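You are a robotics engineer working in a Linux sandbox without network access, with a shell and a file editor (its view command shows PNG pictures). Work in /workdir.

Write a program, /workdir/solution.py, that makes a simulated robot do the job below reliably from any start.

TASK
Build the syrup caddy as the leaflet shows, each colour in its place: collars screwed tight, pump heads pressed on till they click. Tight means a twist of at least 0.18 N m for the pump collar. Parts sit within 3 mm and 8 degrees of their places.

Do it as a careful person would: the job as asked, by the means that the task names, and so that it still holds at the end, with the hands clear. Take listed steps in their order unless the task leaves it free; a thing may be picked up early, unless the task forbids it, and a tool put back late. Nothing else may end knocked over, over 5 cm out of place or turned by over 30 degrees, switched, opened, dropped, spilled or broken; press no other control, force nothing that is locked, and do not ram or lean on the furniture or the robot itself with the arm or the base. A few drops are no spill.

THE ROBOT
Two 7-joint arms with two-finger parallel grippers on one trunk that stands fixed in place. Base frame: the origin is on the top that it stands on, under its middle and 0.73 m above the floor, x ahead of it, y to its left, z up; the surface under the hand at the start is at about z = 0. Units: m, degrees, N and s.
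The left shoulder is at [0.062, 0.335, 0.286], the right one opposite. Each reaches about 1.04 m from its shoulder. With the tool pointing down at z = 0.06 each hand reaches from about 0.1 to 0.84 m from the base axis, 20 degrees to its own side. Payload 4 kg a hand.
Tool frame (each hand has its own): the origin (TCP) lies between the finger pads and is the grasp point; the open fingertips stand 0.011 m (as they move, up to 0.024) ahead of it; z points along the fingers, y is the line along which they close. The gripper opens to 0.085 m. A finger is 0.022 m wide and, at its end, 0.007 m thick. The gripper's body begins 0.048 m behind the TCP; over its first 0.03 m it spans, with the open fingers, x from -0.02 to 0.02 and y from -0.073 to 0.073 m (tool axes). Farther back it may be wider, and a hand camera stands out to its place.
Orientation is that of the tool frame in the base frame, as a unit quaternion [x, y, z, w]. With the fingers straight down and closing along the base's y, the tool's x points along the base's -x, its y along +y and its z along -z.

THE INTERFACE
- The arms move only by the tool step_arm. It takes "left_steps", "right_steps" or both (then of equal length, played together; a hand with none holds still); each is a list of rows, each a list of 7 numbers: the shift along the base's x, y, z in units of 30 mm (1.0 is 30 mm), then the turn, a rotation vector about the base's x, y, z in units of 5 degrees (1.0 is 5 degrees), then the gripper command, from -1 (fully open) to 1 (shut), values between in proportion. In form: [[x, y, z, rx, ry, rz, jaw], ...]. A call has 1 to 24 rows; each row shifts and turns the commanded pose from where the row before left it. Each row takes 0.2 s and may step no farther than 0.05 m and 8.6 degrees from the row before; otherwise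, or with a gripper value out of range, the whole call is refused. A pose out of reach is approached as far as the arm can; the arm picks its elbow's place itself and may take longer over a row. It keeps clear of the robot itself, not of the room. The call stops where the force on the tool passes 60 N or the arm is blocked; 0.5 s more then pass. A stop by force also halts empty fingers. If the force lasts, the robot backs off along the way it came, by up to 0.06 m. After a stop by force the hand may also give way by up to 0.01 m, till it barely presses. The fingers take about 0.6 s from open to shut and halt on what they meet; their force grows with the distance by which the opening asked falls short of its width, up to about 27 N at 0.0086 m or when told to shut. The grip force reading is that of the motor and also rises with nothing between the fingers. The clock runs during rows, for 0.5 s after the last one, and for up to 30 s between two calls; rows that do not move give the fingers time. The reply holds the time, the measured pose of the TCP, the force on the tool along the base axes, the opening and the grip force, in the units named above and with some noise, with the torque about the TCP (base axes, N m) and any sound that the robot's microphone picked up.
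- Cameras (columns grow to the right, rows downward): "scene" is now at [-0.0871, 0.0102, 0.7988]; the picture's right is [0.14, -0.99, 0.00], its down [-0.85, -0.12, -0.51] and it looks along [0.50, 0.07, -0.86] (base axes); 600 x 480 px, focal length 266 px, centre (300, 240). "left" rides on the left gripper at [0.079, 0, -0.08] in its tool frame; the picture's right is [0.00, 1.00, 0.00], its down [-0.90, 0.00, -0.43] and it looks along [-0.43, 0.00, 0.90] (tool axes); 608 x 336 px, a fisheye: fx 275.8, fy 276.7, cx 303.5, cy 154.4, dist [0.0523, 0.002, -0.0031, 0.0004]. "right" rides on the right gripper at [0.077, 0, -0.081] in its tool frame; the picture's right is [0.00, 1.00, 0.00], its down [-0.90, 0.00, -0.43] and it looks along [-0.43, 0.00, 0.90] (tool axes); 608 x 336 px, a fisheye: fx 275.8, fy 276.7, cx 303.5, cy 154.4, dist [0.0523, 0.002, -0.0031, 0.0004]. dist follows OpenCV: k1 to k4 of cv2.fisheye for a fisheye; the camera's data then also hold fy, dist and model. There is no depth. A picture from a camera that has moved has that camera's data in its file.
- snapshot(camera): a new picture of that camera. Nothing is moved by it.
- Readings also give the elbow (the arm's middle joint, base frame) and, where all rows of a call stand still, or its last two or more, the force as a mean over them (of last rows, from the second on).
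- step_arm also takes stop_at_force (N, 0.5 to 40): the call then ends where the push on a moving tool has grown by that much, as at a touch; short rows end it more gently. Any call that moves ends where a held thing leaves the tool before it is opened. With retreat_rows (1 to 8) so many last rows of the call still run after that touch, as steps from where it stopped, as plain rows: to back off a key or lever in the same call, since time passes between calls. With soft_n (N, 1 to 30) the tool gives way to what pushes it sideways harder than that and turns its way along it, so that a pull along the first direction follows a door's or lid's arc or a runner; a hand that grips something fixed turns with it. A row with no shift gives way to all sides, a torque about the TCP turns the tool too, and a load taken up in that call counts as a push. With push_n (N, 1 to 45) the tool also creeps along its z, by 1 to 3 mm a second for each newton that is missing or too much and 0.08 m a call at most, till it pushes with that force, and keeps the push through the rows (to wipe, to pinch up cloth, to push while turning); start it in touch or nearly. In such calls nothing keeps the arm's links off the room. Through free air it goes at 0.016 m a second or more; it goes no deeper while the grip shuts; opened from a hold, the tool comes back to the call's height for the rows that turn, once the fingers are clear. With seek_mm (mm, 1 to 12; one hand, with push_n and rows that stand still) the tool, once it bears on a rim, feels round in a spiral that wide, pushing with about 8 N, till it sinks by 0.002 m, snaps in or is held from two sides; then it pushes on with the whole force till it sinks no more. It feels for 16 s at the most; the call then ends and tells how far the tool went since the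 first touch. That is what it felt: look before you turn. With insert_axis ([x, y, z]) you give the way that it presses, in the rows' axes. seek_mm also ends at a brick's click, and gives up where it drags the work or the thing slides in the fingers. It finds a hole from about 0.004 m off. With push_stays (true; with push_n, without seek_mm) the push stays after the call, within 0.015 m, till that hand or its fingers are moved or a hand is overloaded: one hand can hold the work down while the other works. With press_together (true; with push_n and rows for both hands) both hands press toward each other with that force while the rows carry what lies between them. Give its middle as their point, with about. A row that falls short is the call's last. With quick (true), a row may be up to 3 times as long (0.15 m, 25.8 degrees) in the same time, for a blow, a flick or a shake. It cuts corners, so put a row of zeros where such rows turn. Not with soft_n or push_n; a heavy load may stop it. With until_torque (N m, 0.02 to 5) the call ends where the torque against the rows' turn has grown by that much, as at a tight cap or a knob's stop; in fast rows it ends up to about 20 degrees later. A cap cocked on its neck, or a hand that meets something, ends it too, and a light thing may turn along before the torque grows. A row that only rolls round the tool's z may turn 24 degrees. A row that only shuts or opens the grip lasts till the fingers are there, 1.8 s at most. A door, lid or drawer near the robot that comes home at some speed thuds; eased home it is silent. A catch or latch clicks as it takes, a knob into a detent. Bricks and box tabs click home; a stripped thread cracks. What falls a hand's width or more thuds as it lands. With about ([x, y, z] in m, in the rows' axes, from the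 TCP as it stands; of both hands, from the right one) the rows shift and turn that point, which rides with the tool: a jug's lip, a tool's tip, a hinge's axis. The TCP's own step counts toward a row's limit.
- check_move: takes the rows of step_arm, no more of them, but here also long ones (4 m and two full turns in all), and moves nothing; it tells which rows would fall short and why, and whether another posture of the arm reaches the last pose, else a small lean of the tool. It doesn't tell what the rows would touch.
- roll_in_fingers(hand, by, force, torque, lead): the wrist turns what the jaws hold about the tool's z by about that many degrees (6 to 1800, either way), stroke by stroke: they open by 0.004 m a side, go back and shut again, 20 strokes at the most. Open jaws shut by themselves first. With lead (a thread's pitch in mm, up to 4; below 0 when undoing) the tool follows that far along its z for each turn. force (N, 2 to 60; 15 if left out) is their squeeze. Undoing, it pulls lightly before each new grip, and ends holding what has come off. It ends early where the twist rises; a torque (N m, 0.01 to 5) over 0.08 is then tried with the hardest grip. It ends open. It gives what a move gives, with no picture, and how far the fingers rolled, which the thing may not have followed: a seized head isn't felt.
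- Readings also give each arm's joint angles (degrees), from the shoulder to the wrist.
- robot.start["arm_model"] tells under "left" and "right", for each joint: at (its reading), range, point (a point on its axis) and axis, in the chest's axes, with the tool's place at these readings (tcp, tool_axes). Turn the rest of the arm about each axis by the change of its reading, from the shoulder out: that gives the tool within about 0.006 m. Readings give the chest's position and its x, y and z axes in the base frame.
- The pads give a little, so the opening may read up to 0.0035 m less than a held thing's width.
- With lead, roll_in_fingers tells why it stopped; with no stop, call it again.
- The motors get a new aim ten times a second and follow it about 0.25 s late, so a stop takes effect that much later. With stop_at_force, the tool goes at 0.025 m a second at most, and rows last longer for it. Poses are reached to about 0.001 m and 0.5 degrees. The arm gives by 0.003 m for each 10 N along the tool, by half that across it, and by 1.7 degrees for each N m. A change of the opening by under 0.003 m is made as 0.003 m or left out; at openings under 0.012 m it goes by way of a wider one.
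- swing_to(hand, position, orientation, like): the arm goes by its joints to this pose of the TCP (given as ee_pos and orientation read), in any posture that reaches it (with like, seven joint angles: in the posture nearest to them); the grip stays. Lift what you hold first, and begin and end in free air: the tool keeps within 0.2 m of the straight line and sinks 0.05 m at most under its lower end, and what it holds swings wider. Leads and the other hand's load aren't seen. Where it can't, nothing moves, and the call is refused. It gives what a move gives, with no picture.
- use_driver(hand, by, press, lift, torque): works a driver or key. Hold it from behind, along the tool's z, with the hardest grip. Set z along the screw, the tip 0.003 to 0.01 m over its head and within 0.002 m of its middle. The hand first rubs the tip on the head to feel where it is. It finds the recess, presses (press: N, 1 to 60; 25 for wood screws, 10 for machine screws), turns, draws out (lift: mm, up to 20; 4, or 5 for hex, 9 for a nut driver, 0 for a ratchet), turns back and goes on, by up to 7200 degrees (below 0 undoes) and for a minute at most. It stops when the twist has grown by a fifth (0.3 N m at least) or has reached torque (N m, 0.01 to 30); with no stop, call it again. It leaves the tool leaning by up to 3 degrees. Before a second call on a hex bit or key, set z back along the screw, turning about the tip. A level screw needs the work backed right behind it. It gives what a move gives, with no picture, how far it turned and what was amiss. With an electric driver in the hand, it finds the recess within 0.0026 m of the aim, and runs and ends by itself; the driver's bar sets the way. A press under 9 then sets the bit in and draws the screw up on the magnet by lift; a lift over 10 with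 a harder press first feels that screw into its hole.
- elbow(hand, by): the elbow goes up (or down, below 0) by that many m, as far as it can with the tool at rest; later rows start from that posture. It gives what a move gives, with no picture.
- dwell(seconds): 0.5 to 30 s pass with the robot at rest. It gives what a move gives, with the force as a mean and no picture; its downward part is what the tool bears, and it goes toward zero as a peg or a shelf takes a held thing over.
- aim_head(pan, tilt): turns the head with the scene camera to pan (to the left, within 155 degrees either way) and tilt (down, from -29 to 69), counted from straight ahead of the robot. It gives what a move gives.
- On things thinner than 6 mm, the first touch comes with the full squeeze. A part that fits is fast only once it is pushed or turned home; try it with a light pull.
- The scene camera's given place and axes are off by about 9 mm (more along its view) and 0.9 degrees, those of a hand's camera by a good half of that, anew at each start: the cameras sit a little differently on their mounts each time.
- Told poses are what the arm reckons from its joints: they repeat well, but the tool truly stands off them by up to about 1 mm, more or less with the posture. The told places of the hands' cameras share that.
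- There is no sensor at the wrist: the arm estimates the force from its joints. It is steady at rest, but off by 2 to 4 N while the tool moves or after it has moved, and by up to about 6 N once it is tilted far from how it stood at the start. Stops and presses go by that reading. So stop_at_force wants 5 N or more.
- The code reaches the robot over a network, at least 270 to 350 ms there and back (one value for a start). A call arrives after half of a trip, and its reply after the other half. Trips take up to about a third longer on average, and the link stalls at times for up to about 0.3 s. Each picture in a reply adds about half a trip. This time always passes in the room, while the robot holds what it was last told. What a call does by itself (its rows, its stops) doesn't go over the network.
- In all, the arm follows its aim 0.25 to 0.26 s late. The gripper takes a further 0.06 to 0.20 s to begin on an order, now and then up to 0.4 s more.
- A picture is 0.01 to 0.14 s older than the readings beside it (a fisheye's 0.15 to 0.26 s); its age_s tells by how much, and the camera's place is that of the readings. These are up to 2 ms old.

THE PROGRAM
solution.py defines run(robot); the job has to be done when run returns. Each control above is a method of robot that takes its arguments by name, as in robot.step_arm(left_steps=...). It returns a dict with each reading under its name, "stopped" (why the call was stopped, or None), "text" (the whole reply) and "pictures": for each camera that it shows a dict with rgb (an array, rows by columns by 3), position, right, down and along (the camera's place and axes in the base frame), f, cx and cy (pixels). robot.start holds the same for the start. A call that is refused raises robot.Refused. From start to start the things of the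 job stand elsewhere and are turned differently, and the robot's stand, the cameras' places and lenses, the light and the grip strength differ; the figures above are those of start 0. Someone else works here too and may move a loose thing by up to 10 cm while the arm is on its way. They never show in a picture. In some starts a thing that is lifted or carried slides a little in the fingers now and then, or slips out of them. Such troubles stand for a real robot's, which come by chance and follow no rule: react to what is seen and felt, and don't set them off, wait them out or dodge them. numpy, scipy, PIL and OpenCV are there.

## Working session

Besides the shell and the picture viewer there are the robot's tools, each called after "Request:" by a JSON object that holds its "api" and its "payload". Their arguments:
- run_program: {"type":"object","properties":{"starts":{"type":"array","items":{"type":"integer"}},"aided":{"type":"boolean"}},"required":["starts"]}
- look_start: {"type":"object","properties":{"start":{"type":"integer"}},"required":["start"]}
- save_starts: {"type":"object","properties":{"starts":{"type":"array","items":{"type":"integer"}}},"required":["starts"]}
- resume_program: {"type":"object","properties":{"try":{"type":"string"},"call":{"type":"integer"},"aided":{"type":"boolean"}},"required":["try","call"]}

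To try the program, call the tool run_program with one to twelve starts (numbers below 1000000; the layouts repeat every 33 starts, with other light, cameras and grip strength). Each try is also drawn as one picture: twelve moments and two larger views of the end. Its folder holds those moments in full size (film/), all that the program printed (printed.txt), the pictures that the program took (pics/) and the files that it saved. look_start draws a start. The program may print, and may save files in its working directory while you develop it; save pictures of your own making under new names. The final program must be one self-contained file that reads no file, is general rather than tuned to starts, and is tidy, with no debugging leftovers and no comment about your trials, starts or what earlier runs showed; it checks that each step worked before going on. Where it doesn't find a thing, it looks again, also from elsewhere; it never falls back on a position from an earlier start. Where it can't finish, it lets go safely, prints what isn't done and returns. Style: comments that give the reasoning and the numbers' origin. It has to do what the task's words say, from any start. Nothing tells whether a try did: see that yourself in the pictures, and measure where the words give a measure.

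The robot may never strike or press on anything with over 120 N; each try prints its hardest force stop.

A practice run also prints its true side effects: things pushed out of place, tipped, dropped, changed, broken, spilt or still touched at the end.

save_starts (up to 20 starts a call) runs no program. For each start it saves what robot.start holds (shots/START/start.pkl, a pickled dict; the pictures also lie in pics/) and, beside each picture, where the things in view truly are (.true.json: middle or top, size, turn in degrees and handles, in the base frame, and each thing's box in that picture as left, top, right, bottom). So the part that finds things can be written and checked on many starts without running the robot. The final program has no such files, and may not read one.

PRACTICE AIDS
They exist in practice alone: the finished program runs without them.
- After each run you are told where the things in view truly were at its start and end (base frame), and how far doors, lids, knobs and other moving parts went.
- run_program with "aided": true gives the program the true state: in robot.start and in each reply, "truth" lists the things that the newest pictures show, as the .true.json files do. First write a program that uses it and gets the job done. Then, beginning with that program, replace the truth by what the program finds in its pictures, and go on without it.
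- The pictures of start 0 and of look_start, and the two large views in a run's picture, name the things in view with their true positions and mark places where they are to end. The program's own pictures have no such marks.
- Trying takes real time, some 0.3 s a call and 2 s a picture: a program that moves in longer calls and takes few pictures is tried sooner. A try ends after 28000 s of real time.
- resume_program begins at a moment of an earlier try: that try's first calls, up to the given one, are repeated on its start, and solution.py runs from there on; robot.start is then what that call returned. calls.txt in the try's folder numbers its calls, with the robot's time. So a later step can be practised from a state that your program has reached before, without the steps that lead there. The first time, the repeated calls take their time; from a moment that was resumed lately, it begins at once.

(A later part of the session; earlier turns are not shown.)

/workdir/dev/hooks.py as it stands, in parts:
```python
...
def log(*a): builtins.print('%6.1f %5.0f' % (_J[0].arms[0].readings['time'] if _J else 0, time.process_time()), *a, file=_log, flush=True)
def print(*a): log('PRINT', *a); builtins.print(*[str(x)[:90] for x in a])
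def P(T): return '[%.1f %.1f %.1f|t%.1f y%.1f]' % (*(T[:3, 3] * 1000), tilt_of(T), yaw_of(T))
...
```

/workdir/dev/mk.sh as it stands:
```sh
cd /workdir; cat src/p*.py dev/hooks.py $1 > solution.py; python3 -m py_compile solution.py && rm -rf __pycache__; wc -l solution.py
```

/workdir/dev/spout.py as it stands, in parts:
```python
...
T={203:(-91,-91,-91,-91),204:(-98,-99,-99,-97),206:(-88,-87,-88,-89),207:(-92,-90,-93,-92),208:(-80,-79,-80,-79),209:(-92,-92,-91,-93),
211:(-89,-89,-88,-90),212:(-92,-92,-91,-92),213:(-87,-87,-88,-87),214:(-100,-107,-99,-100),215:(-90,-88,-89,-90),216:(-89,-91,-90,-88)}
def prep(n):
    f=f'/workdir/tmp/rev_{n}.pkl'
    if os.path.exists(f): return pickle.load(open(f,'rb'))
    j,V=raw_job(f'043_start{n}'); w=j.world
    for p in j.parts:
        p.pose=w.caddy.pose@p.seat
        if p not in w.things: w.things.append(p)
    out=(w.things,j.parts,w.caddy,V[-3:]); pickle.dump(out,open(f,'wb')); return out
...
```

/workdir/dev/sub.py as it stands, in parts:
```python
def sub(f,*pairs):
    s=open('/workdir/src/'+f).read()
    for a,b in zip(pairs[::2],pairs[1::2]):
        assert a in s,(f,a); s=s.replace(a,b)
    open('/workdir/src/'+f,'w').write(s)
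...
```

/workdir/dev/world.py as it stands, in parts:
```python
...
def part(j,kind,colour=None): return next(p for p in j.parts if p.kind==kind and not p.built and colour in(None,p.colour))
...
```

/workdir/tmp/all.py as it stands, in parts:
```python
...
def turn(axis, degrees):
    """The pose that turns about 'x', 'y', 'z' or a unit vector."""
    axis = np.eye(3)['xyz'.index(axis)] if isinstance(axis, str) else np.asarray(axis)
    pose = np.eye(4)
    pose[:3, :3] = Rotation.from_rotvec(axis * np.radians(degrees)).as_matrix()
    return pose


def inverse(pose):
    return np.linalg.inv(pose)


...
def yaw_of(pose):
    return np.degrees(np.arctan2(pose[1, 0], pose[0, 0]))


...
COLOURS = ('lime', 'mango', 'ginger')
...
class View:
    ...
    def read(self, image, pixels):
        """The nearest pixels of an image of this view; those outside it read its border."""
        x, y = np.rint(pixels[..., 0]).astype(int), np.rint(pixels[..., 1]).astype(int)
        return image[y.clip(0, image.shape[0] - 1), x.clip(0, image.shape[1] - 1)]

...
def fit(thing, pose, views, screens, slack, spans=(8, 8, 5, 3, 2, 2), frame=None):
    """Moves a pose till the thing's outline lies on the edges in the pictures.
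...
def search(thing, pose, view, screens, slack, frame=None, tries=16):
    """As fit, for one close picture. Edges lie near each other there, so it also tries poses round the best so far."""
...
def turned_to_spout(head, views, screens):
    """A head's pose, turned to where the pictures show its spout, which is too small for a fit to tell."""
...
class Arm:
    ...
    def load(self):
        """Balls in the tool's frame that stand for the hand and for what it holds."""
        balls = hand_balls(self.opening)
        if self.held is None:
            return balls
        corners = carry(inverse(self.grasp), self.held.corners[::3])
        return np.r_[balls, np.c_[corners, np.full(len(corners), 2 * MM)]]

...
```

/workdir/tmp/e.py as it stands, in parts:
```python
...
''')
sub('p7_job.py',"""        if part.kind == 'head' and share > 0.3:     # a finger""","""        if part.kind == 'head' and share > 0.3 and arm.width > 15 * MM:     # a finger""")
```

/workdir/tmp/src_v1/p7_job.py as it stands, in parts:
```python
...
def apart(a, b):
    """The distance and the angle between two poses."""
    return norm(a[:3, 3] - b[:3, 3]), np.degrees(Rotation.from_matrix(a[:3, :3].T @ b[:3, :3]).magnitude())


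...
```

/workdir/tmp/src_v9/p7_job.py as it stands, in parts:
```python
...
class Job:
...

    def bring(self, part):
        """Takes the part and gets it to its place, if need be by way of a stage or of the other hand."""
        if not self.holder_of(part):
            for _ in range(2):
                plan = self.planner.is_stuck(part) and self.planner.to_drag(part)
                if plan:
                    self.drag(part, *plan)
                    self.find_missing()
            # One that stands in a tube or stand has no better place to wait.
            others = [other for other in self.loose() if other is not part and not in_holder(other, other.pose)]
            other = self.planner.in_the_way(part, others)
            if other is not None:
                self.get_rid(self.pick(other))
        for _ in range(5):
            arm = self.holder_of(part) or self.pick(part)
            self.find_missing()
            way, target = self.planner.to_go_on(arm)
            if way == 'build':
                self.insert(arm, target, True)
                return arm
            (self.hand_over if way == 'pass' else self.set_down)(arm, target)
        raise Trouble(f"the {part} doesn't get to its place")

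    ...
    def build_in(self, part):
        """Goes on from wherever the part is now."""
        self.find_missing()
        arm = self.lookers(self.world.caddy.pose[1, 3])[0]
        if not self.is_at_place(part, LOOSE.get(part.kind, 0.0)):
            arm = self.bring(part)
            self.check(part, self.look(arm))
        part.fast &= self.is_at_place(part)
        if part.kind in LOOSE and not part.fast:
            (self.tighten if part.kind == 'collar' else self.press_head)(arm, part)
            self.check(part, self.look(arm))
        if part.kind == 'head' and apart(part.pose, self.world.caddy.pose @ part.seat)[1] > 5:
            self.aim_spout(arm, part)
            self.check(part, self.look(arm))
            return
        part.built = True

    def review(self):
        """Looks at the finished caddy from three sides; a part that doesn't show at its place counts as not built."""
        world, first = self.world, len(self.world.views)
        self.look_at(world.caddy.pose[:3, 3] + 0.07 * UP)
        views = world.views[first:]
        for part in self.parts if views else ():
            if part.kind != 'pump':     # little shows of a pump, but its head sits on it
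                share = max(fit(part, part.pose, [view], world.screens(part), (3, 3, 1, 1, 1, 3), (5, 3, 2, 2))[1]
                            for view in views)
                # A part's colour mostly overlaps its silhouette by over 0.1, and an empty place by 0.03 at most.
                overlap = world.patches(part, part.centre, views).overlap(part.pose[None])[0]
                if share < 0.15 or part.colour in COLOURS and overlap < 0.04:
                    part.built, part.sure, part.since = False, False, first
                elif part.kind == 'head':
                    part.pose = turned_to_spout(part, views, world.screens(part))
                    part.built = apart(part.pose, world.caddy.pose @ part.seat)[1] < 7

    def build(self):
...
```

```bash
cd /workdir; cat > dev/platestat.py <<'EOF'
import glob,re,collections,numpy as np,sys
R=collections.defaultdict(list)
for f in sorted(glob.glob('/workdir/runs/0[1-4]*/log.txt')):
    if int(f[14:17])<int(sys.argv[1]): continue
    L=open(f).read().split('\n'); held=seat=None
    for l in L:
        m=re.search(r'= measure_held \((\w+)\).*ERR\[(.*?)\] true t(\d+).*inhand \[(.*?)\|t([\d.]+) y(-?[\d.]+)',l)
        if m: held=m
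        m=re.search(r'= measure_seat \(\w+ (\w+).*ERR\[(.*?)\]',l)
        if m: seat=m
        m=re.search(r'= lower .* high (\S+)',l)
        if m and held and seat and seat[1]=='plate':
            h,s=(np.array(x[2].split(),float) for x in(held,seat))
            R[held[1],int(round((180-float(held[5]))/12.5)*12.5),'ends' if 60<abs(float(held[6]))<120 else 'faces'].append([*h,*s,s[0]-h[0],float(m[1])])
            seat=None
for k,v in sorted(R.items()):
    v=np.array(v)
    if len(v)>3: print(k,len(v),'held',np.median(v[:,:3],0).round(1),'sd',v[:,0].std().round(1),'caddy',np.median(v[:,3:6],0).round(1),'sd',v[:,3].std().round(1),'diff',np.percentile(v[:,6],[5,25,50,75,95]).round(1),'feel',np.mean(v[:,7]>3.5).round(2))
EOF
python3 dev/platestat.py 17
```

```text
('left', 0, 'ends') 9 held [-1.   0.1  0.2] sd 0.9 caddy [ 0.1 -0.7 -0.5] sd 1.0 diff [-0.3  0.3  0.7  1.1  3.3] feel 0.56
('left', 0, 'faces') 4 held [0.8 0.8 1. ] sd 0.1 caddy [ 0.4  1.3 -1. ] sd 0.7 diff [-0.7 -0.5 -0.4 -0.1  0.6] feel 0.25
('left', 25, 'ends') 27 held [1.2 0.  0.4] sd 1.9 caddy [ 0.9  0.6 -0.7] sd 0.8 diff [-2.1 -1.4 -0.5  0.8  1.5] feel 0.11
('right', 0, 'ends') 18 held [-1.2  0.1  0.2] sd 2.0 caddy [ 0.2 -0.1 -0.8] sd 1.1 diff [-0.7  0.3  0.8  1.3  3.8] feel 0.39
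('right', 0, 'faces') 9 held [-0.6  0.4 -0.8] sd 0.4 caddy [ 0.1  0.  -1. ] sd 0.8 diff [-0.7 -0.3  0.1  1.2  1.5] feel 0.56
('right', 12, 'ends') 7 held [-0.9 -0.7 -0.4] sd 1.0 caddy [ 0.3 -0.7 -1.1] sd 1.0 diff [-0.5  1.   1.6  2.8  3. ] feel 0.29
('right', 25, 'ends') 115 held [1.3 0.  0.4] sd 1.4 caddy [ 1.1  0.2 -0.8] sd 1.2 diff [-2.7 -0.9 -0.2  0.8  2.2] feel 0.18
```

```bash
cd /workdir/dev; python3 - <<'EOF'
from sub import *
sub('p7_job.py',"""                share = max(fit(part, part.pose, [view], world.screens(part), (3, 3, 1, 1, 1, 3), (5, 3, 2, 2))[1]
                            for view in views)
""","""                poses, shares = zip(*(fit(part, part.pose, [view], screens, (3, 3, 1, 1, 1, 8), (5, 3, 2, 2))
                                      for view in views))
""",
"""            if part.kind != 'pump':     # little shows of a pump, but its head sits on it
""","""            if part.kind != 'pump':     # little shows of a pump, but its head sits on it
                screens = world.screens(part)
""",
"if share < 0.15 or part.colour in COLOURS and overlap < 0.04:","if max(shares) < 0.15 or part.colour in COLOURS and overlap < 0.04:",
"""                    part.pose = turned_to_spout(part, views, world.screens(part))
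                    part.built = apart(part.pose, world.caddy.pose @ part.seat)[1] < 7
""","""                    # The middle one of the three fits has the spout's direction to about 2 degrees.
                    part.pose = part.pose @ turn('z', np.median([yaw_of(inverse(part.pose) @ pose) for pose in poses]))
                    part.pose = turned_to_spout(part, views, screens)
                    part.built = not self.is_turned(part)
""",
"if part.kind == 'head' and apart(part.pose, self.world.caddy.pose @ part.seat)[1] > 5:","if part.kind == 'head' and self.is_turned(part):",
"""    def bring(self, part):
""","""    def is_turned(self, head):
        \"\"\"Whether the spout points amiss: 8 degrees are allowed, of which 3 are kept for the pictures' error.\"\"\"
        return apart(head.pose, self.world.caddy.pose @ head.seat)[1] > 5

    def bring(self, part):
""")
EOF
grep -n -A8 "^def yaw_of\|^def apart" ../src/p0*.py; cat > spout2.py <<'EOF'
from spout import *
for n in T:
    things,parts,caddy,V=prep(n); r=_R0(); r.start=pickle.load(open('/workdir/shots/%d/start.pkl'%(n%33),'rb')); j=Job(r); w=j.world
    w.things,w.caddy,j.parts=things,caddy,parts; w.views=[]; j.look_at=lambda s:w.views.extend(V)
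    for p in parts: p.built=True
    j.review()
    print(n,[str(p) for p in parts if not p.built],[round((yaw_of(p.pose)-T[n][1+k]+90+180)%360-180,1) for k,p in enumerate(p for p in parts if p.kind=='head')])
EOF
sed -i 's/^from spout import \*/from spout import *\nfrom world import _R as _R0/' spout2.py; time python3 spout2.py
```

```text
92:def yaw_of(pose):
93-    return np.degrees(np.arctan2(pose[1, 0], pose[0, 0]))
94-
95-
96-def upright(pose):
97-    return shift(*pose[:3, 3]) @ turn('z', yaw_of(pose))
98-
99-
100-def grid(*axes):
--
140:def apart(a, b):
141-    """The distance and the angle between two poses."""
142-    return norm(a[:3, 3] - b[:3, 3]), np.degrees(Rotation.from_matrix(a[:3, :3].T @ b[:3, :3]).magnitude())
203 [] [np.float64(0.2), np.float64(-0.6), np.float64(0.4)]
204 [] [np.float64(0.1), np.float64(0.9), np.float64(1.0)]
206 [] [np.float64(-1.1), np.float64(-0.2), np.float64(1.1)]
207 [] [np.float64(-0.2), np.float64(-0.2), np.float64(0.4)]
208 [] [np.float64(-0.7), np.float64(0.9), np.float64(0.4)]
209 [] [np.float64(-0.4), np.float64(-1.1), np.float64(0.4)]
211 [] [np.float64(-0.4), np.float64(0.3), np.float64(1.1)]
212 [] [np.float64(-0.0), np.float64(-0.5), np.float64(0.8)]
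213 [] [np.float64(-1.3), np.float64(0.2), np.float64(0.5)]
214 ['lime head'] [np.float64(0.7), np.float64(0.3), np.float64(0.1)]
215 [] [np.float64(-0.8), np.float64(-0.2), np.float64(0.2)]
216 [] [np.float64(0.6), np.float64(0.2), np.float64(-0.2)]
real	0m18.729s
user	0m29.227s
sys	0m4.534s
```

```bash
cd /workdir; cat > dev/skew.py <<'EOF'

# ---- one head is put on 7 degrees off, so that the review has to mend it (development only) ----
_start = int(os.getcwd().split('start')[-1]); _kept = {}
_lr = Job.learn_room
def learn_room(self):
    _lr(self); head = [p for p in self.parts if p.kind == 'head'][_start % 3]
    _kept[head] = head.seat; head.seat = head.seat @ turn('z', 7 if _start % 2 else -7)
Job.learn_room = learn_room
_rv = Job.review
def review(self):
    for head, seat in _kept.items():
        head.seat = seat; head.pose = self.world.caddy.pose @ seat
    _rv(self); log('REVIEW', [(str(p), P(p.pose), p.built) for p in self.parts if p.kind == 'head'])
Job.review = review
EOF
sh dev/mk.sh dev/skew.py
```

```text
2585 solution.py
```

Request:
{"api": "run_program", "payload": {"starts": [217,218,219,220,222,223,224,225,226,228,229,230], "aided": true}}

```text
start 217: the program ran to its end; ended at 1409 s after 470 calls; force stops 0; side effects: none; picture: runs/044_start217/film.png
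truly, at the start (base frame, m): syrup caddy middle [0.38, 0.0, 0.023], turned -90.0 degrees; lime pump bottle middle [0.183, 0.32, 0.053], turned -98.0 degrees; syrup pump middle [0.304, -0.215, 0.078], turned -90.0 degrees; lime name plate middle [0.39, -0.334, 0.027], turned -90.0 degrees; mango pump bottle middle [0.44, 0.324, 0.062], turned -113.0 degrees; syrup pump middle [0.39, -0.215, 0.078], turned -90.0 degrees; mango name plate middle [0.476, -0.334, 0.027], turned -90.0 degrees; ginger pump bottle middle [0.361, 0.224, 0.062], turned -54.0 degrees; syrup pump middle [0.476, -0.215, 0.078], turned -90.0 degrees; ginger name plate middle [0.304, -0.334, 0.027], turned -90.0 degrees; pump collar middle [0.182, -0.027, 0.011], turned 40.0 degrees; pump head middle [0.485, -0.098, 0.012], turned -66.0 degrees; pump collar middle [0.298, 0.439, 0.011], turned 122.0 degrees; pump head middle [0.2, -0.197, 0.012], turned -98.0 degrees; pump collar middle [0.485, 0.19, 0.02], turned -91.0 degrees; pump head middle [0.389, -0.272, 0.021], turned -90.0 degrees
truly, at the end (base frame, m): syrup caddy middle [0.38, 0.0, 0.023], turned -90.0 degrees; lime pump bottle middle [0.396, 0.088, 0.066], turned -90.0 degrees; syrup pump middle [0.396, -0.088, 0.092], turned -95.0 degrees; lime name plate middle [0.34, 0.087, 0.031], turned 90.0 degrees; mango pump bottle middle [0.396, -0.001, 0.066], turned -180.0 degrees; syrup pump middle [0.396, 0.089, 0.092], turned -75.0 degrees; mango name plate middle [0.34, -0.001, 0.031], turned 89.0 degrees; ginger pump bottle middle [0.396, -0.088, 0.066], turned 90.0 degrees; syrup pump middle [0.396, 0.0, 0.092], turned -32.0 degrees; ginger name plate middle [0.34, -0.088, 0.031], turned 89.0 degrees; pump collar middle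 [0.396, -0.088, 0.116], turned 23.0 degrees; pump head middle [0.383, 0.089, 0.162], turned -90.0 degrees; pump collar middle [0.396, 0.088, 0.116], turned 148.0 degrees; pump head middle [0.383, -0.002, 0.162], turned -84.0 degrees; pump collar middle [0.396, -0.001, 0.116], turned -138.0 degrees; pump head middle [0.383, -0.088, 0.162], turned -88.0 degrees
Trying again: the ginger bottle slipped out of the fingers.
The caddy is built.

start 218: the program ran to its end; ended at 1602 s after 536 calls; force stops 0; side effects: none; picture: runs/044_start218/film.png
truly, at the start (base frame, m): syrup caddy middle [0.392, 0.04, 0.023], turned -89.0 degrees; lime pump bottle middle [0.659, 0.328, 0.053], turned 133.0 degrees; syrup pump middle [0.3, -0.161, 0.078], turned -91.0 degrees; lime name plate middle [0.384, -0.282, 0.027], turned -91.0 degrees; mango pump bottle middle [0.188, 0.389, 0.053], turned -100.0 degrees; syrup pump middle [0.386, -0.163, 0.078], turned -91.0 degrees; mango name plate middle [0.47, -0.283, 0.027], turned -91.0 degrees; ginger pump bottle middle [0.595, 0.452, 0.053], turned 51.0 degrees; syrup pump middle [0.472, -0.164, 0.078], turned -91.0 degrees; ginger name plate middle [0.298, -0.28, 0.027], turned -91.0 degrees; pump collar middle [0.273, 0.116, 0.011], turned 107.0 degrees; pump head middle [0.497, -0.07, 0.012], turned 82.0 degrees; pump collar middle [0.46, 0.27, 0.02], turned 19.0 degrees; pump head middle [0.579, -0.249, 0.012], turned 20.0 degrees; pump collar middle [0.503, 0.192, 0.011], turned 60.0 degrees; pump head middle [0.384, -0.22, 0.021], turned -91.0 degrees
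truly, at the end (base frame, m): syrup caddy middle [0.392, 0.04, 0.023], turned -90.0 degrees; lime pump bottle middle [0.408, 0.128, 0.066], turned 90.0 degrees; syrup pump middle [0.409, -0.049, 0.092], turned -91.0 degrees; lime name plate middle [0.352, 0.128, 0.031], turned 90.0 degrees; mango pump bottle middle [0.409, 0.04, 0.066], turned 91.0 degrees; syrup pump middle [0.408, 0.04, 0.092], turned -48.0 degrees; mango name plate middle [0.352, 0.039, 0.031], turned -90.0 degrees; ginger pump bottle middle [0.41, -0.048, 0.066], turned 0.0 degrees; syrup pump middle [0.409, 0.128, 0.092], turned -34.0 degrees; ginger name plate middle [0.353, -0.048, 0.031], turned -90.0 degrees; pump collar middle [0.41, -0.048, 0.116], turned 167.0 degrees; pump head middle [0.396, 0.127, 0.162], turned -89.0 degrees; pump collar middle [0.409, 0.04, 0.116], turned -24.0 degrees; pump head middle [0.395, 0.04, 0.162], turned -89.0 degrees; pump collar middle [0.408, 0.128, 0.116], turned 17.0 degrees; pump head middle [0.397, -0.047, 0.162], turned -96.0 degrees
Trying again: the mango bottle slipped out of the fingers.
Trying again: the lime plate slipped out of the fingers.
The caddy is built.

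start 219: the program ran to its end; ended at 1367 s after 453 calls; force stops 0; side effects: none; picture: runs/044_start219/film.png
truly, at the start (base frame, m): syrup caddy middle [0.37, 0.019, 0.023], turned -90.0 degrees; lime pump bottle middle [0.477, 0.267, 0.062], turned 63.0 degrees; syrup pump middle [0.304, -0.215, 0.078], turned -90.0 degrees; lime name plate middle [0.39, -0.334, 0.027], turned -90.0 degrees; mango pump bottle middle [0.302, 0.306, 0.062], turned -103.0 degrees; syrup pump middle [0.39, -0.215, 0.078], turned -90.0 degrees; mango name plate middle [0.476, -0.334, 0.027], turned -90.0 degrees; ginger pump bottle middle [0.416, 0.43, 0.053], turned -120.0 degrees; syrup pump middle [0.476, -0.215, 0.078], turned -90.0 degrees; ginger name plate middle [0.304, -0.334, 0.027], turned -90.0 degrees; pump collar middle [0.188, 0.093, 0.011], turned 168.0 degrees; pump head middle [0.494, -0.103, 0.012], turned -165.0 degrees; pump collar middle [0.168, 0.297, 0.011], turned 156.0 degrees; pump head middle [0.223, -0.158, 0.012], turned -87.0 degrees; pump collar middle [0.48, 0.1, 0.011], turned -90.0 degrees; pump head middle [0.389, -0.272, 0.021], turned -90.0 degrees
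truly, at the end (base frame, m): syrup caddy middle [0.37, 0.019, 0.023], turned -90.0 degrees; lime pump bottle middle [0.386, 0.107, 0.066], turned -1.0 degrees; syrup pump middle [0.386, -0.068, 0.092], turned -100.0 degrees; lime name plate middle [0.331, 0.106, 0.031], turned 90.0 degrees; mango pump bottle middle [0.387, 0.018, 0.066], turned -90.0 degrees; syrup pump middle [0.387, 0.018, 0.092], turned -92.0 degrees; mango name plate middle [0.33, 0.018, 0.031], turned 90.0 degrees; ginger pump bottle middle [0.386, -0.069, 0.066], turned 180.0 degrees; syrup pump middle [0.386, 0.107, 0.092], turned -75.0 degrees; ginger name plate middle [0.33, -0.069, 0.031], turned -91.0 degrees; pump collar middle [0.386, -0.069, 0.116], turned 103.0 degrees; pump head middle [0.373, 0.107, 0.162], turned -90.0 degrees; pump collar middle [0.387, 0.018, 0.116], turned 71.0 degrees; pump head middle [0.374, 0.018, 0.162], turned -90.0 degrees; pump collar middle [0.386, 0.107, 0.116], turned -93.0 degrees; pump head middle [0.373, -0.068, 0.162], turned -91.0 degrees
The caddy is built.

start 220: the program ran to its end; ended at 1581 s after 529 calls; force stops 0; side effects: none; picture: runs/044_start220/film.png
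truly, at the start (base frame, m): syrup caddy middle [0.392, 0.005, 0.023], turned -75.0 degrees; lime pump bottle middle [0.485, 0.248, 0.062], turned -121.0 degrees; syrup pump middle [0.304, -0.215, 0.078], turned -90.0 degrees; lime name plate middle [0.39, -0.334, 0.027], turned -90.0 degrees; mango pump bottle middle [0.653, 0.314, 0.053], turned 156.0 degrees; syrup pump middle [0.39, -0.215, 0.078], turned -90.0 degrees; mango name plate middle [0.476, -0.334, 0.027], turned -90.0 degrees; ginger pump bottle middle [0.391, 0.228, 0.062], turned 17.0 degrees; syrup pump middle [0.476, -0.215, 0.078], turned -90.0 degrees; ginger name plate middle [0.304, -0.334, 0.027], turned -90.0 degrees; pump collar middle [0.246, 0.091, 0.011], turned -165.0 degrees; pump head middle [0.212, -0.407, 0.012], turned 118.0 degrees; pump collar middle [0.183, 0.384, 0.011], turned -57.0 degrees; pump head middle [0.168, -0.175, 0.012], turned -80.0 degrees; pump collar middle [0.323, 0.421, 0.016], turned 165.0 degrees; pump head middle [0.389, -0.272, 0.021], turned -90.0 degrees
truly, at the end (base frame, m): syrup caddy middle [0.392, 0.005, 0.023], turned -75.0 degrees; lime pump bottle middle [0.385, 0.094, 0.066], turned -165.0 degrees; syrup pump middle [0.43, -0.077, 0.092], turned -46.0 degrees; lime name plate middle [0.331, 0.079, 0.031], turned 105.0 degrees; mango pump bottle middle [0.408, 0.009, 0.066], turned -75.0 degrees; syrup pump middle [0.407, 0.008, 0.092], turned -44.0 degrees; mango name plate middle [0.353, -0.006, 0.031], turned 105.0 degrees; ginger pump bottle middle [0.43, -0.076, 0.066], turned 15.0 degrees; syrup pump middle [0.386, 0.093, 0.092], turned -59.0 degrees; ginger name plate middle [0.376, -0.09, 0.031], turned -75.0 degrees; pump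 collar middle [0.43, -0.076, 0.116], turned -91.0 degrees; pump head middle [0.373, 0.09, 0.162], turned -74.0 degrees; pump collar middle [0.385, 0.094, 0.116], turned -103.0 degrees; pump head middle [0.394, 0.006, 0.162], turned -82.0 degrees; pump collar middle [0.408, 0.009, 0.116], turned 30.0 degrees; pump head middle [0.418, -0.08, 0.162], turned -75.0 degrees
Trying again: the mango bottle slipped out of the fingers.
The caddy is built.

start 222: the program ran to its end; ended at 1766 s after 620 calls; force stops 0; side effects: none; picture: runs/044_start222/film.png
truly, at the start (base frame, m): syrup caddy middle [0.33, -0.05, 0.023], turned -90.0 degrees; lime pump bottle middle [0.507, 0.243, 0.053], turned -127.0 degrees; syrup pump middle [0.254, -0.265, 0.078], turned -90.0 degrees; lime name plate middle [0.34, -0.384, 0.027], turned -90.0 degrees; mango pump bottle middle [0.446, 0.028, 0.053], turned 177.0 degrees; syrup pump middle [0.34, -0.265, 0.078], turned -90.0 degrees; mango name plate middle [0.426, -0.384, 0.027], turned -90.0 degrees; ginger pump bottle middle [0.148, 0.262, 0.057], turned 49.0 degrees; syrup pump middle [0.426, -0.265, 0.078], turned -90.0 degrees; ginger name plate middle [0.254, -0.384, 0.027], turned -90.0 degrees; pump collar middle [0.171, 0.154, 0.015], turned 173.0 degrees; pump head middle [0.097, -0.22, 0.012], turned 156.0 degrees; pump collar middle [0.307, 0.397, 0.011], turned 163.0 degrees; pump head middle [0.537, -0.36, 0.012], turned 85.0 degrees; pump collar middle [0.303, 0.131, 0.015], turned 46.0 degrees; pump head middle [0.339, -0.322, 0.021], turned -90.0 degrees
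truly, at the end (base frame, m): syrup caddy middle [0.33, -0.05, 0.023], turned -90.0 degrees; lime pump bottle middle [0.347, 0.038, 0.066], turned -180.0 degrees; syrup pump middle [0.347, -0.049, 0.092], turned -133.0 degrees; lime name plate middle [0.29, 0.038, 0.031], turned 90.0 degrees; mango pump bottle middle [0.347, -0.05, 0.066], turned -180.0 degrees; mango name plate middle [0.291, -0.05, 0.031], turned 90.0 degrees; ginger pump bottle middle [0.347, -0.138, 0.066], turned 90.0 degrees; syrup pump middle [0.347, 0.038, 0.092], turned -13.0 degrees; ginger name plate middle [0.29, -0.138, 0.031], turned 90.0 degrees; pump collar middle [0.347, 0.038, 0.116], turned 152.0 degrees; pump head middle [0.334, 0.04, 0.162], turned -97.0 degrees; pump collar middle [0.347, -0.05, 0.116], turned -126.0 degrees; pump head middle [0.334, -0.049, 0.162], turned -90.0 degrees; pump collar middle [0.347, -0.138, 0.116], turned 0.0 degrees; pump head middle [0.333, -0.137, 0.162], turned -91.0 degrees
Trying again: the white pump doesn't seem to sit right.
Trying again: the lime head slipped out of the fingers.
The caddy is built.

start 223: the program ran to its end; ended at 1382 s after 462 calls; force stops 0; side effects: none; picture: runs/044_start223/film.png
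truly, at the start (base frame, m): syrup caddy middle [0.378, -0.001, 0.023], turned -92.0 degrees; lime pump bottle middle [0.489, 0.124, 0.053], turned -153.0 degrees; syrup pump middle [0.287, -0.2, 0.078], turned -90.0 degrees; lime name plate middle [0.373, -0.319, 0.027], turned -90.0 degrees; mango pump bottle middle [0.555, 0.433, 0.026], turned -149.0 degrees; syrup pump middle [0.373, -0.2, 0.078], turned -90.0 degrees; mango name plate middle [0.459, -0.32, 0.027], turned -90.0 degrees; ginger pump bottle middle [0.426, 0.437, 0.053], turned -179.0 degrees; syrup pump middle [0.459, -0.201, 0.078], turned -90.0 degrees; ginger name plate middle [0.287, -0.319, 0.027], turned -90.0 degrees; pump collar middle [0.256, 0.045, 0.011], turned 170.0 degrees; pump head middle [0.565, -0.272, 0.012], turned -10.0 degrees; pump collar middle [0.439, 0.325, 0.02], turned 122.0 degrees; pump head middle [0.424, -0.398, 0.012], turned 101.0 degrees; pump collar middle [0.322, 0.453, 0.011], turned -144.0 degrees; pump head middle [0.372, -0.257, 0.021], turned -90.0 degrees
truly, at the end (base frame, m): syrup caddy middle [0.378, -0.001, 0.023], turned -92.0 degrees; lime pump bottle middle [0.398, 0.087, 0.066], turned 178.0 degrees; syrup pump middle [0.392, -0.088, 0.092], turned -51.0 degrees; lime name plate middle [0.341, 0.089, 0.031], turned 88.0 degrees; mango pump bottle middle [0.394, -0.001, 0.066], turned 87.0 degrees; syrup pump middle [0.394, -0.001, 0.092], turned -90.0 degrees; mango name plate middle [0.338, 0.001, 0.031], turned 88.0 degrees; ginger pump bottle middle [0.392, -0.089, 0.066], turned 88.0 degrees; syrup pump middle [0.398, 0.087, 0.092], turned -93.0 degrees; ginger name plate middle [0.335, -0.087, 0.031], turned 88.0 degrees; pump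 collar middle [0.392, -0.089, 0.116], turned 103.0 degrees; pump head middle [0.385, 0.088, 0.162], turned -93.0 degrees; pump collar middle [0.398, 0.087, 0.116], turned 18.0 degrees; pump head middle [0.381, 0.0, 0.162], turned -95.0 degrees; pump collar middle [0.394, -0.001, 0.116], turned 127.0 degrees; pump head middle [0.379, -0.088, 0.162], turned -91.0 degrees
The caddy is built.

start 224: the program ran to its end; ended at 1350 s after 451 calls; force stops 0; side effects: none; picture: runs/044_start224/film.png
truly, at the start (base frame, m): syrup caddy middle [0.327, 0.036, 0.023], turned -92.0 degrees; lime pump bottle middle [0.396, 0.34, 0.062], turned -172.0 degrees; syrup pump middle [0.251, -0.169, 0.078], turned -90.0 degrees; lime name plate middle [0.336, -0.289, 0.027], turned -90.0 degrees; mango pump bottle middle [0.532, 0.409, 0.026], turned 89.0 degrees; syrup pump middle [0.337, -0.17, 0.078], turned -90.0 degrees; mango name plate middle [0.422, -0.29, 0.027], turned -90.0 degrees; ginger pump bottle middle [0.402, 0.49, 0.053], turned 168.0 degrees; syrup pump middle [0.423, -0.171, 0.078], turned -90.0 degrees; ginger name plate middle [0.25, -0.288, 0.027], turned -90.0 degrees; pump collar middle [0.14, 0.037, 0.011], turned -159.0 degrees; pump head middle [0.557, -0.293, 0.012], turned -150.0 degrees; pump collar middle [0.509, 0.348, 0.011], turned 91.0 degrees; pump head middle [0.443, -0.084, 0.012], turned 163.0 degrees; pump collar middle [0.429, 0.095, 0.011], turned 141.0 degrees; pump head middle [0.336, -0.227, 0.021], turned -90.0 degrees
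truly, at the end (base frame, m): syrup caddy middle [0.327, 0.036, 0.023], turned -92.0 degrees; lime pump bottle middle [0.347, 0.124, 0.066], turned 178.0 degrees; syrup pump middle [0.347, 0.124, 0.092], turned -16.0 degrees; lime name plate middle [0.29, 0.126, 0.031], turned 88.0 degrees; mango pump bottle middle [0.343, 0.035, 0.066], turned 88.0 degrees; syrup pump middle [0.339, -0.053, 0.092], turned -52.0 degrees; mango name plate middle [0.287, 0.038, 0.031], turned 88.0 degrees; ginger pump bottle middle [0.34, -0.053, 0.066], turned 87.0 degrees; syrup pump middle [0.344, 0.035, 0.092], turned -23.0 degrees; ginger name plate middle [0.283, -0.05, 0.031], turned 88.0 degrees; pump collar middle [0.347, 0.124, 0.116], turned 92.0 degrees; pump head middle [0.334, 0.124, 0.162], turned -91.0 degrees; pump collar middle [0.343, 0.035, 0.116], turned 11.0 degrees; pump head middle [0.331, 0.036, 0.162], turned -93.0 degrees; pump collar middle [0.34, -0.053, 0.116], turned 93.0 degrees; pump head middle [0.327, -0.051, 0.162], turned -100.0 degrees
The caddy is built.

start 225: the program ran to its end; ended at 1395 s after 473 calls; force stops 0; side effects: none; picture: runs/044_start225/film.png
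truly, at the start (base frame, m): syrup caddy middle [0.391, 0.007, 0.023], turned -116.0 degrees; lime pump bottle middle [0.468, 0.244, 0.062], turned 81.0 degrees; syrup pump middle [0.27, -0.204, 0.078], turned -91.0 degrees; lime name plate middle [0.355, -0.324, 0.027], turned -91.0 degrees; mango pump bottle middle [0.188, 0.333, 0.053], turned -6.0 degrees; syrup pump middle [0.356, -0.205, 0.078], turned -91.0 degrees; mango name plate middle [0.441, -0.325, 0.027], turned -91.0 degrees; ginger pump bottle middle [0.174, 0.429, 0.053], turned 52.0 degrees; syrup pump middle [0.442, -0.206, 0.078], turned -91.0 degrees; ginger name plate middle [0.269, -0.323, 0.027], turned -91.0 degrees; pump collar middle [0.202, -0.061, 0.011], turned -100.0 degrees; pump head middle [0.603, -0.342, 0.012], turned -179.0 degrees; pump collar middle [0.536, 0.247, 0.016], turned -176.0 degrees; pump head middle [0.294, -0.419, 0.012], turned 99.0 degrees; pump collar middle [0.503, 0.373, 0.02], turned -87.0 degrees; pump head middle [0.354, -0.262, 0.021], turned -91.0 degrees
truly, at the end (base frame, m): syrup caddy middle [0.391, 0.007, 0.023], turned -116.0 degrees; lime pump bottle middle [0.444, 0.079, 0.066], turned 63.0 degrees; syrup pump middle [0.368, -0.08, 0.092], turned -51.0 degrees; lime name plate middle [0.394, 0.104, 0.031], turned 64.0 degrees; mango pump bottle middle [0.406, 0.0, 0.066], turned -26.0 degrees; syrup pump middle [0.444, 0.079, 0.092], turned -105.0 degrees; mango name plate middle [0.355, 0.024, 0.031], turned 65.0 degrees; ginger pump bottle middle [0.367, -0.08, 0.066], turned 64.0 degrees; syrup pump middle [0.407, 0.0, 0.092], turned -85.0 degrees; ginger name plate middle [0.317, -0.055, 0.031], turned 64.0 degrees; pump collar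 middle [0.367, -0.08, 0.116], turned -81.0 degrees; pump head middle [0.433, 0.085, 0.162], turned -120.0 degrees; pump collar middle [0.444, 0.079, 0.116], turned -165.0 degrees; pump head middle [0.395, 0.006, 0.162], turned -116.0 degrees; pump collar middle [0.406, 0.0, 0.116], turned 158.0 degrees; pump head middle [0.356, -0.074, 0.162], turned -116.0 degrees
The caddy is built.

start 226: the program ran to its end; ended at 1498 s after 475 calls; force stops 0; side effects: none; picture: runs/044_start226/film.png
truly, at the start (base frame, m): syrup caddy middle [0.372, 0.058, 0.023], turned -95.0 degrees; lime pump bottle middle [0.189, 0.373, 0.053], turned -165.0 degrees; syrup pump middle [0.304, -0.165, 0.078], turned -90.0 degrees; lime name plate middle [0.39, -0.284, 0.027], turned -90.0 degrees; mango pump bottle middle [0.498, 0.138, 0.053], turned -80.0 degrees; syrup pump middle [0.39, -0.165, 0.078], turned -90.0 degrees; mango name plate middle [0.476, -0.284, 0.027], turned -90.0 degrees; ginger pump bottle middle [0.277, 0.48, 0.053], turned 156.0 degrees; syrup pump middle [0.476, -0.165, 0.078], turned -90.0 degrees; ginger name plate middle [0.304, -0.284, 0.027], turned -90.0 degrees; pump collar middle [0.265, 0.083, 0.011], turned 160.0 degrees; pump head middle [0.417, -0.386, 0.012], turned 72.0 degrees; pump collar middle [0.484, 0.275, 0.02], turned 25.0 degrees; pump head middle [0.11, -0.174, 0.012], turned -95.0 degrees; pump collar middle [0.5, 0.355, 0.02], turned -112.0 degrees; pump head middle [0.389, -0.222, 0.021], turned -90.0 degrees
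truly, at the end (base frame, m): syrup caddy middle [0.372, 0.058, 0.023], turned -95.0 degrees; lime pump bottle middle [0.397, 0.144, 0.066], turned 175.0 degrees; syrup pump middle [0.38, -0.032, 0.092], turned -79.0 degrees; lime name plate middle [0.342, 0.149, 0.031], turned 85.0 degrees; mango pump bottle middle [0.388, 0.056, 0.066], turned -5.0 degrees; syrup pump middle [0.388, 0.056, 0.092], turned -50.0 degrees; mango name plate middle [0.333, 0.062, 0.031], turned 85.0 degrees; ginger pump bottle middle [0.38, -0.032, 0.066], turned 84.0 degrees; syrup pump middle [0.397, 0.145, 0.092], turned -42.0 degrees; ginger name plate middle [0.324, -0.026, 0.031], turned 85.0 degrees; pump collar middle [0.38, -0.032, 0.116], turned 70.0 degrees; pump head middle [0.384, 0.146, 0.162], turned -95.0 degrees; pump collar middle [0.388, 0.056, 0.116], turned -22.0 degrees; pump head middle [0.375, 0.059, 0.162], turned -103.0 degrees; pump collar middle [0.397, 0.144, 0.116], turned -112.0 degrees; pump head middle [0.367, -0.031, 0.162], turned -94.0 degrees
Trying again: the lime head slipped out of the fingers.
Trying again: no way was found to get the lime head to its place.
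Trying again: no way was found to get the lime head to its place.
The caddy is built.

start 228: the program ran to its end; ended at 1450 s after 510 calls; force stops 0; side effects: none; picture: runs/044_start228/film.png
truly, at the start (base frame, m): syrup caddy middle [0.34, -0.027, 0.023], turned -102.0 degrees; lime pump bottle middle [0.426, 0.211, 0.062], turned -22.0 degrees; syrup pump middle [0.257, -0.249, 0.078], turned -90.0 degrees; lime name plate middle [0.344, -0.367, 0.027], turned -90.0 degrees; mango pump bottle middle [0.625, 0.238, 0.053], turned 109.0 degrees; syrup pump middle [0.343, -0.248, 0.078], turned -90.0 degrees; mango name plate middle [0.43, -0.366, 0.027], turned -90.0 degrees; ginger pump bottle middle [0.192, 0.399, 0.053], turned -172.0 degrees; syrup pump middle [0.429, -0.247, 0.078], turned -90.0 degrees; ginger name plate middle [0.258, -0.368, 0.027], turned -90.0 degrees; pump collar middle [0.177, 0.215, 0.011], turned -148.0 degrees; pump head middle [0.502, -0.303, 0.01], turned 76.0 degrees; pump collar middle [0.299, 0.206, 0.02], turned -69.0 degrees; pump head middle [0.148, -0.41, 0.012], turned -62.0 degrees; pump collar middle [0.51, 0.327, 0.011], turned -103.0 degrees; pump head middle [0.342, -0.305, 0.021], turned -90.0 degrees
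truly, at the end (base frame, m): syrup caddy middle [0.34, -0.027, 0.023], turned -102.0 degrees; lime pump bottle middle [0.375, 0.055, 0.066], turned -12.0 degrees; syrup pump middle [0.338, -0.116, 0.092], turned -114.0 degrees; lime name plate middle [0.32, 0.068, 0.031], turned 78.0 degrees; mango pump bottle middle [0.356, -0.031, 0.066], turned 78.0 degrees; syrup pump middle [0.356, -0.031, 0.092], turned -86.0 degrees; mango name plate middle [0.301, -0.018, 0.031], turned 78.0 degrees; ginger pump bottle middle [0.337, -0.116, 0.066], turned -102.0 degrees; syrup pump middle [0.374, 0.056, 0.092], turned -71.0 degrees; ginger name plate middle [0.282, -0.104, 0.031], turned 77.0 degrees; pump collar middle [0.375, 0.055, 0.116], turned 178.0 degrees; pump head middle [0.362, 0.06, 0.162], turned -110.0 degrees; pump collar middle [0.337, -0.116, 0.116], turned -8.0 degrees; pump head middle [0.344, -0.028, 0.162], turned -102.0 degrees; pump collar middle [0.356, -0.031, 0.116], turned 149.0 degrees; pump head middle [0.325, -0.113, 0.162], turned -102.0 degrees
The caddy is built.

start 229: the program ran to its end; ended at 1405 s after 451 calls; force stops 0; side effects: none; picture: runs/044_start229/film.png
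truly, at the start (base frame, m): syrup caddy middle [0.38, 0.0, 0.023], turned -90.0 degrees; lime pump bottle middle [0.192, 0.291, 0.053], turned -60.0 degrees; syrup pump middle [0.296, -0.199, 0.078], turned -91.0 degrees; lime name plate middle [0.381, -0.319, 0.027], turned -91.0 degrees; mango pump bottle middle [0.564, 0.298, 0.053], turned -24.0 degrees; syrup pump middle [0.382, -0.2, 0.078], turned -91.0 degrees; mango name plate middle [0.467, -0.32, 0.027], turned -91.0 degrees; ginger pump bottle middle [0.425, 0.439, 0.053], turned 144.0 degrees; syrup pump middle [0.468, -0.201, 0.078], turned -91.0 degrees; ginger name plate middle [0.295, -0.318, 0.027], turned -91.0 degrees; pump collar middle [0.335, 0.177, 0.016], turned 109.0 degrees; pump head middle [0.45, -0.412, 0.012], turned 29.0 degrees; pump collar middle [0.488, 0.083, 0.011], turned 18.0 degrees; pump head middle [0.23, -0.404, 0.012], turned -60.0 degrees; pump collar middle [0.284, 0.401, 0.016], turned 75.0 degrees; pump head middle [0.38, -0.257, 0.021], turned -91.0 degrees
truly, at the end (base frame, m): syrup caddy middle [0.38, 0.0, 0.023], turned -90.0 degrees; lime pump bottle middle [0.397, 0.088, 0.066], turned -90.0 degrees; syrup pump middle [0.396, -0.087, 0.092], turned -103.0 degrees; lime name plate middle [0.34, 0.088, 0.031], turned 90.0 degrees; mango pump bottle middle [0.397, -0.001, 0.066], turned -90.0 degrees; syrup pump middle [0.397, 0.088, 0.092], turned -62.0 degrees; mango name plate middle [0.34, 0.0, 0.031], turned 90.0 degrees; ginger pump bottle middle [0.396, -0.088, 0.066], turned 90.0 degrees; ginger name plate middle [0.34, -0.088, 0.031], turned 90.0 degrees; pump collar middle [0.396, -0.088, 0.116], turned -9.0 degrees; pump head middle [0.384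, 0.089, 0.162], turned -92.0 degrees; pump collar middle [0.397, -0.001, 0.116], turned 1.0 degrees; pump head middle [0.384, -0.002, 0.162], turned -83.0 degrees; pump collar middle [0.397, 0.088, 0.116], turned 167.0 degrees; pump head middle [0.383, -0.087, 0.162], turned -91.0 degrees
The caddy is built.

start 230: the program ran to its end; ended at 1885 s after 647 calls; force stops 0; side effects: none; picture: runs/044_start230/film.png
truly, at the start (base frame, m): syrup caddy middle [0.392, 0.007, 0.023], turned -89.0 degrees; lime pump bottle middle [0.475, 0.348, 0.062], turned -109.0 degrees; syrup pump middle [0.304, -0.215, 0.078], turned -90.0 degrees; lime name plate middle [0.39, -0.334, 0.027], turned -90.0 degrees; mango pump bottle middle [0.65, 0.313, 0.053], turned -7.0 degrees; syrup pump middle [0.39, -0.215, 0.078], turned -90.0 degrees; mango name plate middle [0.476, -0.334, 0.027], turned -90.0 degrees; ginger pump bottle middle [0.16, 0.325, 0.053], turned 78.0 degrees; syrup pump middle [0.476, -0.215, 0.078], turned -90.0 degrees; ginger name plate middle [0.304, -0.334, 0.027], turned -90.0 degrees; pump collar middle [0.299, 0.197, 0.02], turned 47.0 degrees; pump head middle [0.608, -0.294, 0.012], turned 51.0 degrees; pump collar middle [0.223, 0.45, 0.011], turned -155.0 degrees; pump head middle [0.197, -0.182, 0.012], turned 121.0 degrees; pump collar middle [0.389, 0.401, 0.016], turned -17.0 degrees; pump head middle [0.389, -0.272, 0.021], turned -90.0 degrees
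truly, at the end (base frame, m): syrup caddy middle [0.391, 0.008, 0.023], turned -89.0 degrees; lime pump bottle middle [0.407, 0.096, 0.066], turned -179.0 degrees; syrup pump middle [0.408, -0.08, 0.092], turned -86.0 degrees; lime name plate middle [0.35, 0.095, 0.031], turned 90.0 degrees; mango pump bottle middle [0.408, 0.008, 0.066], turned 1.0 degrees; syrup pump middle [0.407, 0.096, 0.092], turned -79.0 degrees; mango name plate middle [0.352, 0.007, 0.031], turned 90.0 degrees; ginger pump bottle middle [0.409, -0.08, 0.066], turned 91.0 degrees; syrup pump middle [0.408, 0.008, 0.092], turned -28.0 degrees; ginger name plate middle [0.352, -0.081, 0.031], turned 91.0 degrees; pump collar middle [0.409, -0.08, 0.116], turned -88.0 degrees; pump head middle [0.394, 0.096, 0.162], turned -88.0 degrees; pump collar middle [0.408, 0.008, 0.116], turned -15.0 degrees; pump head middle [0.395, 0.008, 0.162], turned -92.0 degrees; pump collar middle [0.407, 0.096, 0.116], turned -130.0 degrees; pump head middle [0.395, -0.08, 0.162], turned -91.0 degrees
Trying again: the black collar slipped out of the fingers.
Trying again: the black collar slipped out of the fingers.
Trying again: the mango head slipped out of the fingers.
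Trying again: the ginger plate slipped out of the fingers.
Trying again: the ginger plate slipped out of the fingers.
The caddy is built.
```

```bash
cd /workdir; for n in 217 218 219 220 222 223 224 225 226 228 229 230; do echo "$n $(grep REVIEW runs/044_start$n/log.txt | sed -E 's/\[[0-9. -]+\|//g' | cut -c14-150) aims: $(grep -c '> aim_spout' runs/044_start$n/log.txt) $(grep -c aim_spout runs/044_start$n/log.txt)"; done; t=$(grep REVIEW runs/044_start224/log.txt | awk '{print int($1)}'); W=170 sh dev/L 044_start224 $t 9999 'snapshot|CK '
```

```text
217 REVIEW [('lime head', 't0.4 y179.6]', True), ('mango head', 't0.3 y-175.7]', True), ('ginger head', 't0.1 y-178.3]', True)] aims: 0 0
218 REVIEW [('lime head', 't0.3 y180.0]', True), ('mango head', 't0.5 y179.9]', True), ('ginger head', 't0.2 y175.5]', True)] aims: 0 0
219 REVIEW [('lime head', 't0.5 y-174.7]', False), ('mango head', 't0.3 y-179.5]', True), ('ginger head', 't0.3 y179.0]', True)] aims: 1 1
220 REVIEW [('lime head', 't0.1 y-164.0]', True), ('mango head', 't0.2 y-169.8]', True), ('ginger head', 't0.2 y-164.5]', True)] aims: 0 0
222 REVIEW [('lime head', 't0.3 y178.4]', True), ('mango head', 't0.4 y-179.1]', True), ('ginger head', 't0.4 y-179.9]', True)] aims: 0 0
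223 REVIEW [('lime head', 't0.4 y177.3]', True), ('mango head', 't0.1 y-170.0]', False), ('ginger head', 't0.1 y178.9]', True)] aims: 1 1
224 REVIEW [('lime head', 't0.5 y178.8]', True), ('mango head', 't0.0 y177.0]', True), ('ginger head', 't0.2 y175.0]', True)] aims: 0 0
225 REVIEW [('lime head', 't0.1 y166.5]', False), ('mango head', 't0.5 y155.0]', True), ('ginger head', 't0.6 y153.1]', True)] aims: 1 1
226 REVIEW [('lime head', 't0.6 y173.9]', True), ('mango head', 't0.4 y170.4]', True), ('ginger head', 't0.6 y174.9]', True)] aims: 0 0
228 REVIEW [('lime head', 't0.3 y167.5]', True), ('mango head', 't0.3 y168.7]', True), ('ginger head', 't0.3 y167.0]', True)] aims: 0 0
229 REVIEW [('lime head', 't0.3 y177.8]', True), ('mango head', 't0.4 y-176.0]', True), ('ginger head', 't0.3 y179.3]', True)] aims: 0 0
230 REVIEW [('lime head', 't0.1 y-179.1]', True), ('mango head', 't0.8 y178.9]', True), ('ginger head', 't0.2 y174.8]', False)] aims: 1 1
1341 449 sw l [291.3 100.2 225.3|t149.9 y119.6] F [0.9, 1.0, -0.9] w 0.0 
1341 REVIEW [('lime head', '[347.6 124.6 151.3|t0.5 y178.8]', True), ('mango head', '[345.0 34.6 150.8|t0.0 y177.0]', True), ('ginger head', '[339.7 -52.7 150.9|t0.2 y175
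1341 PRINT The caddy is built.
1350 451 sw l [349.5 309.6 660.2|t145.0 y-0.1] F [-0.8, -0.7, 0.2] w 0.0 
1350 end
```

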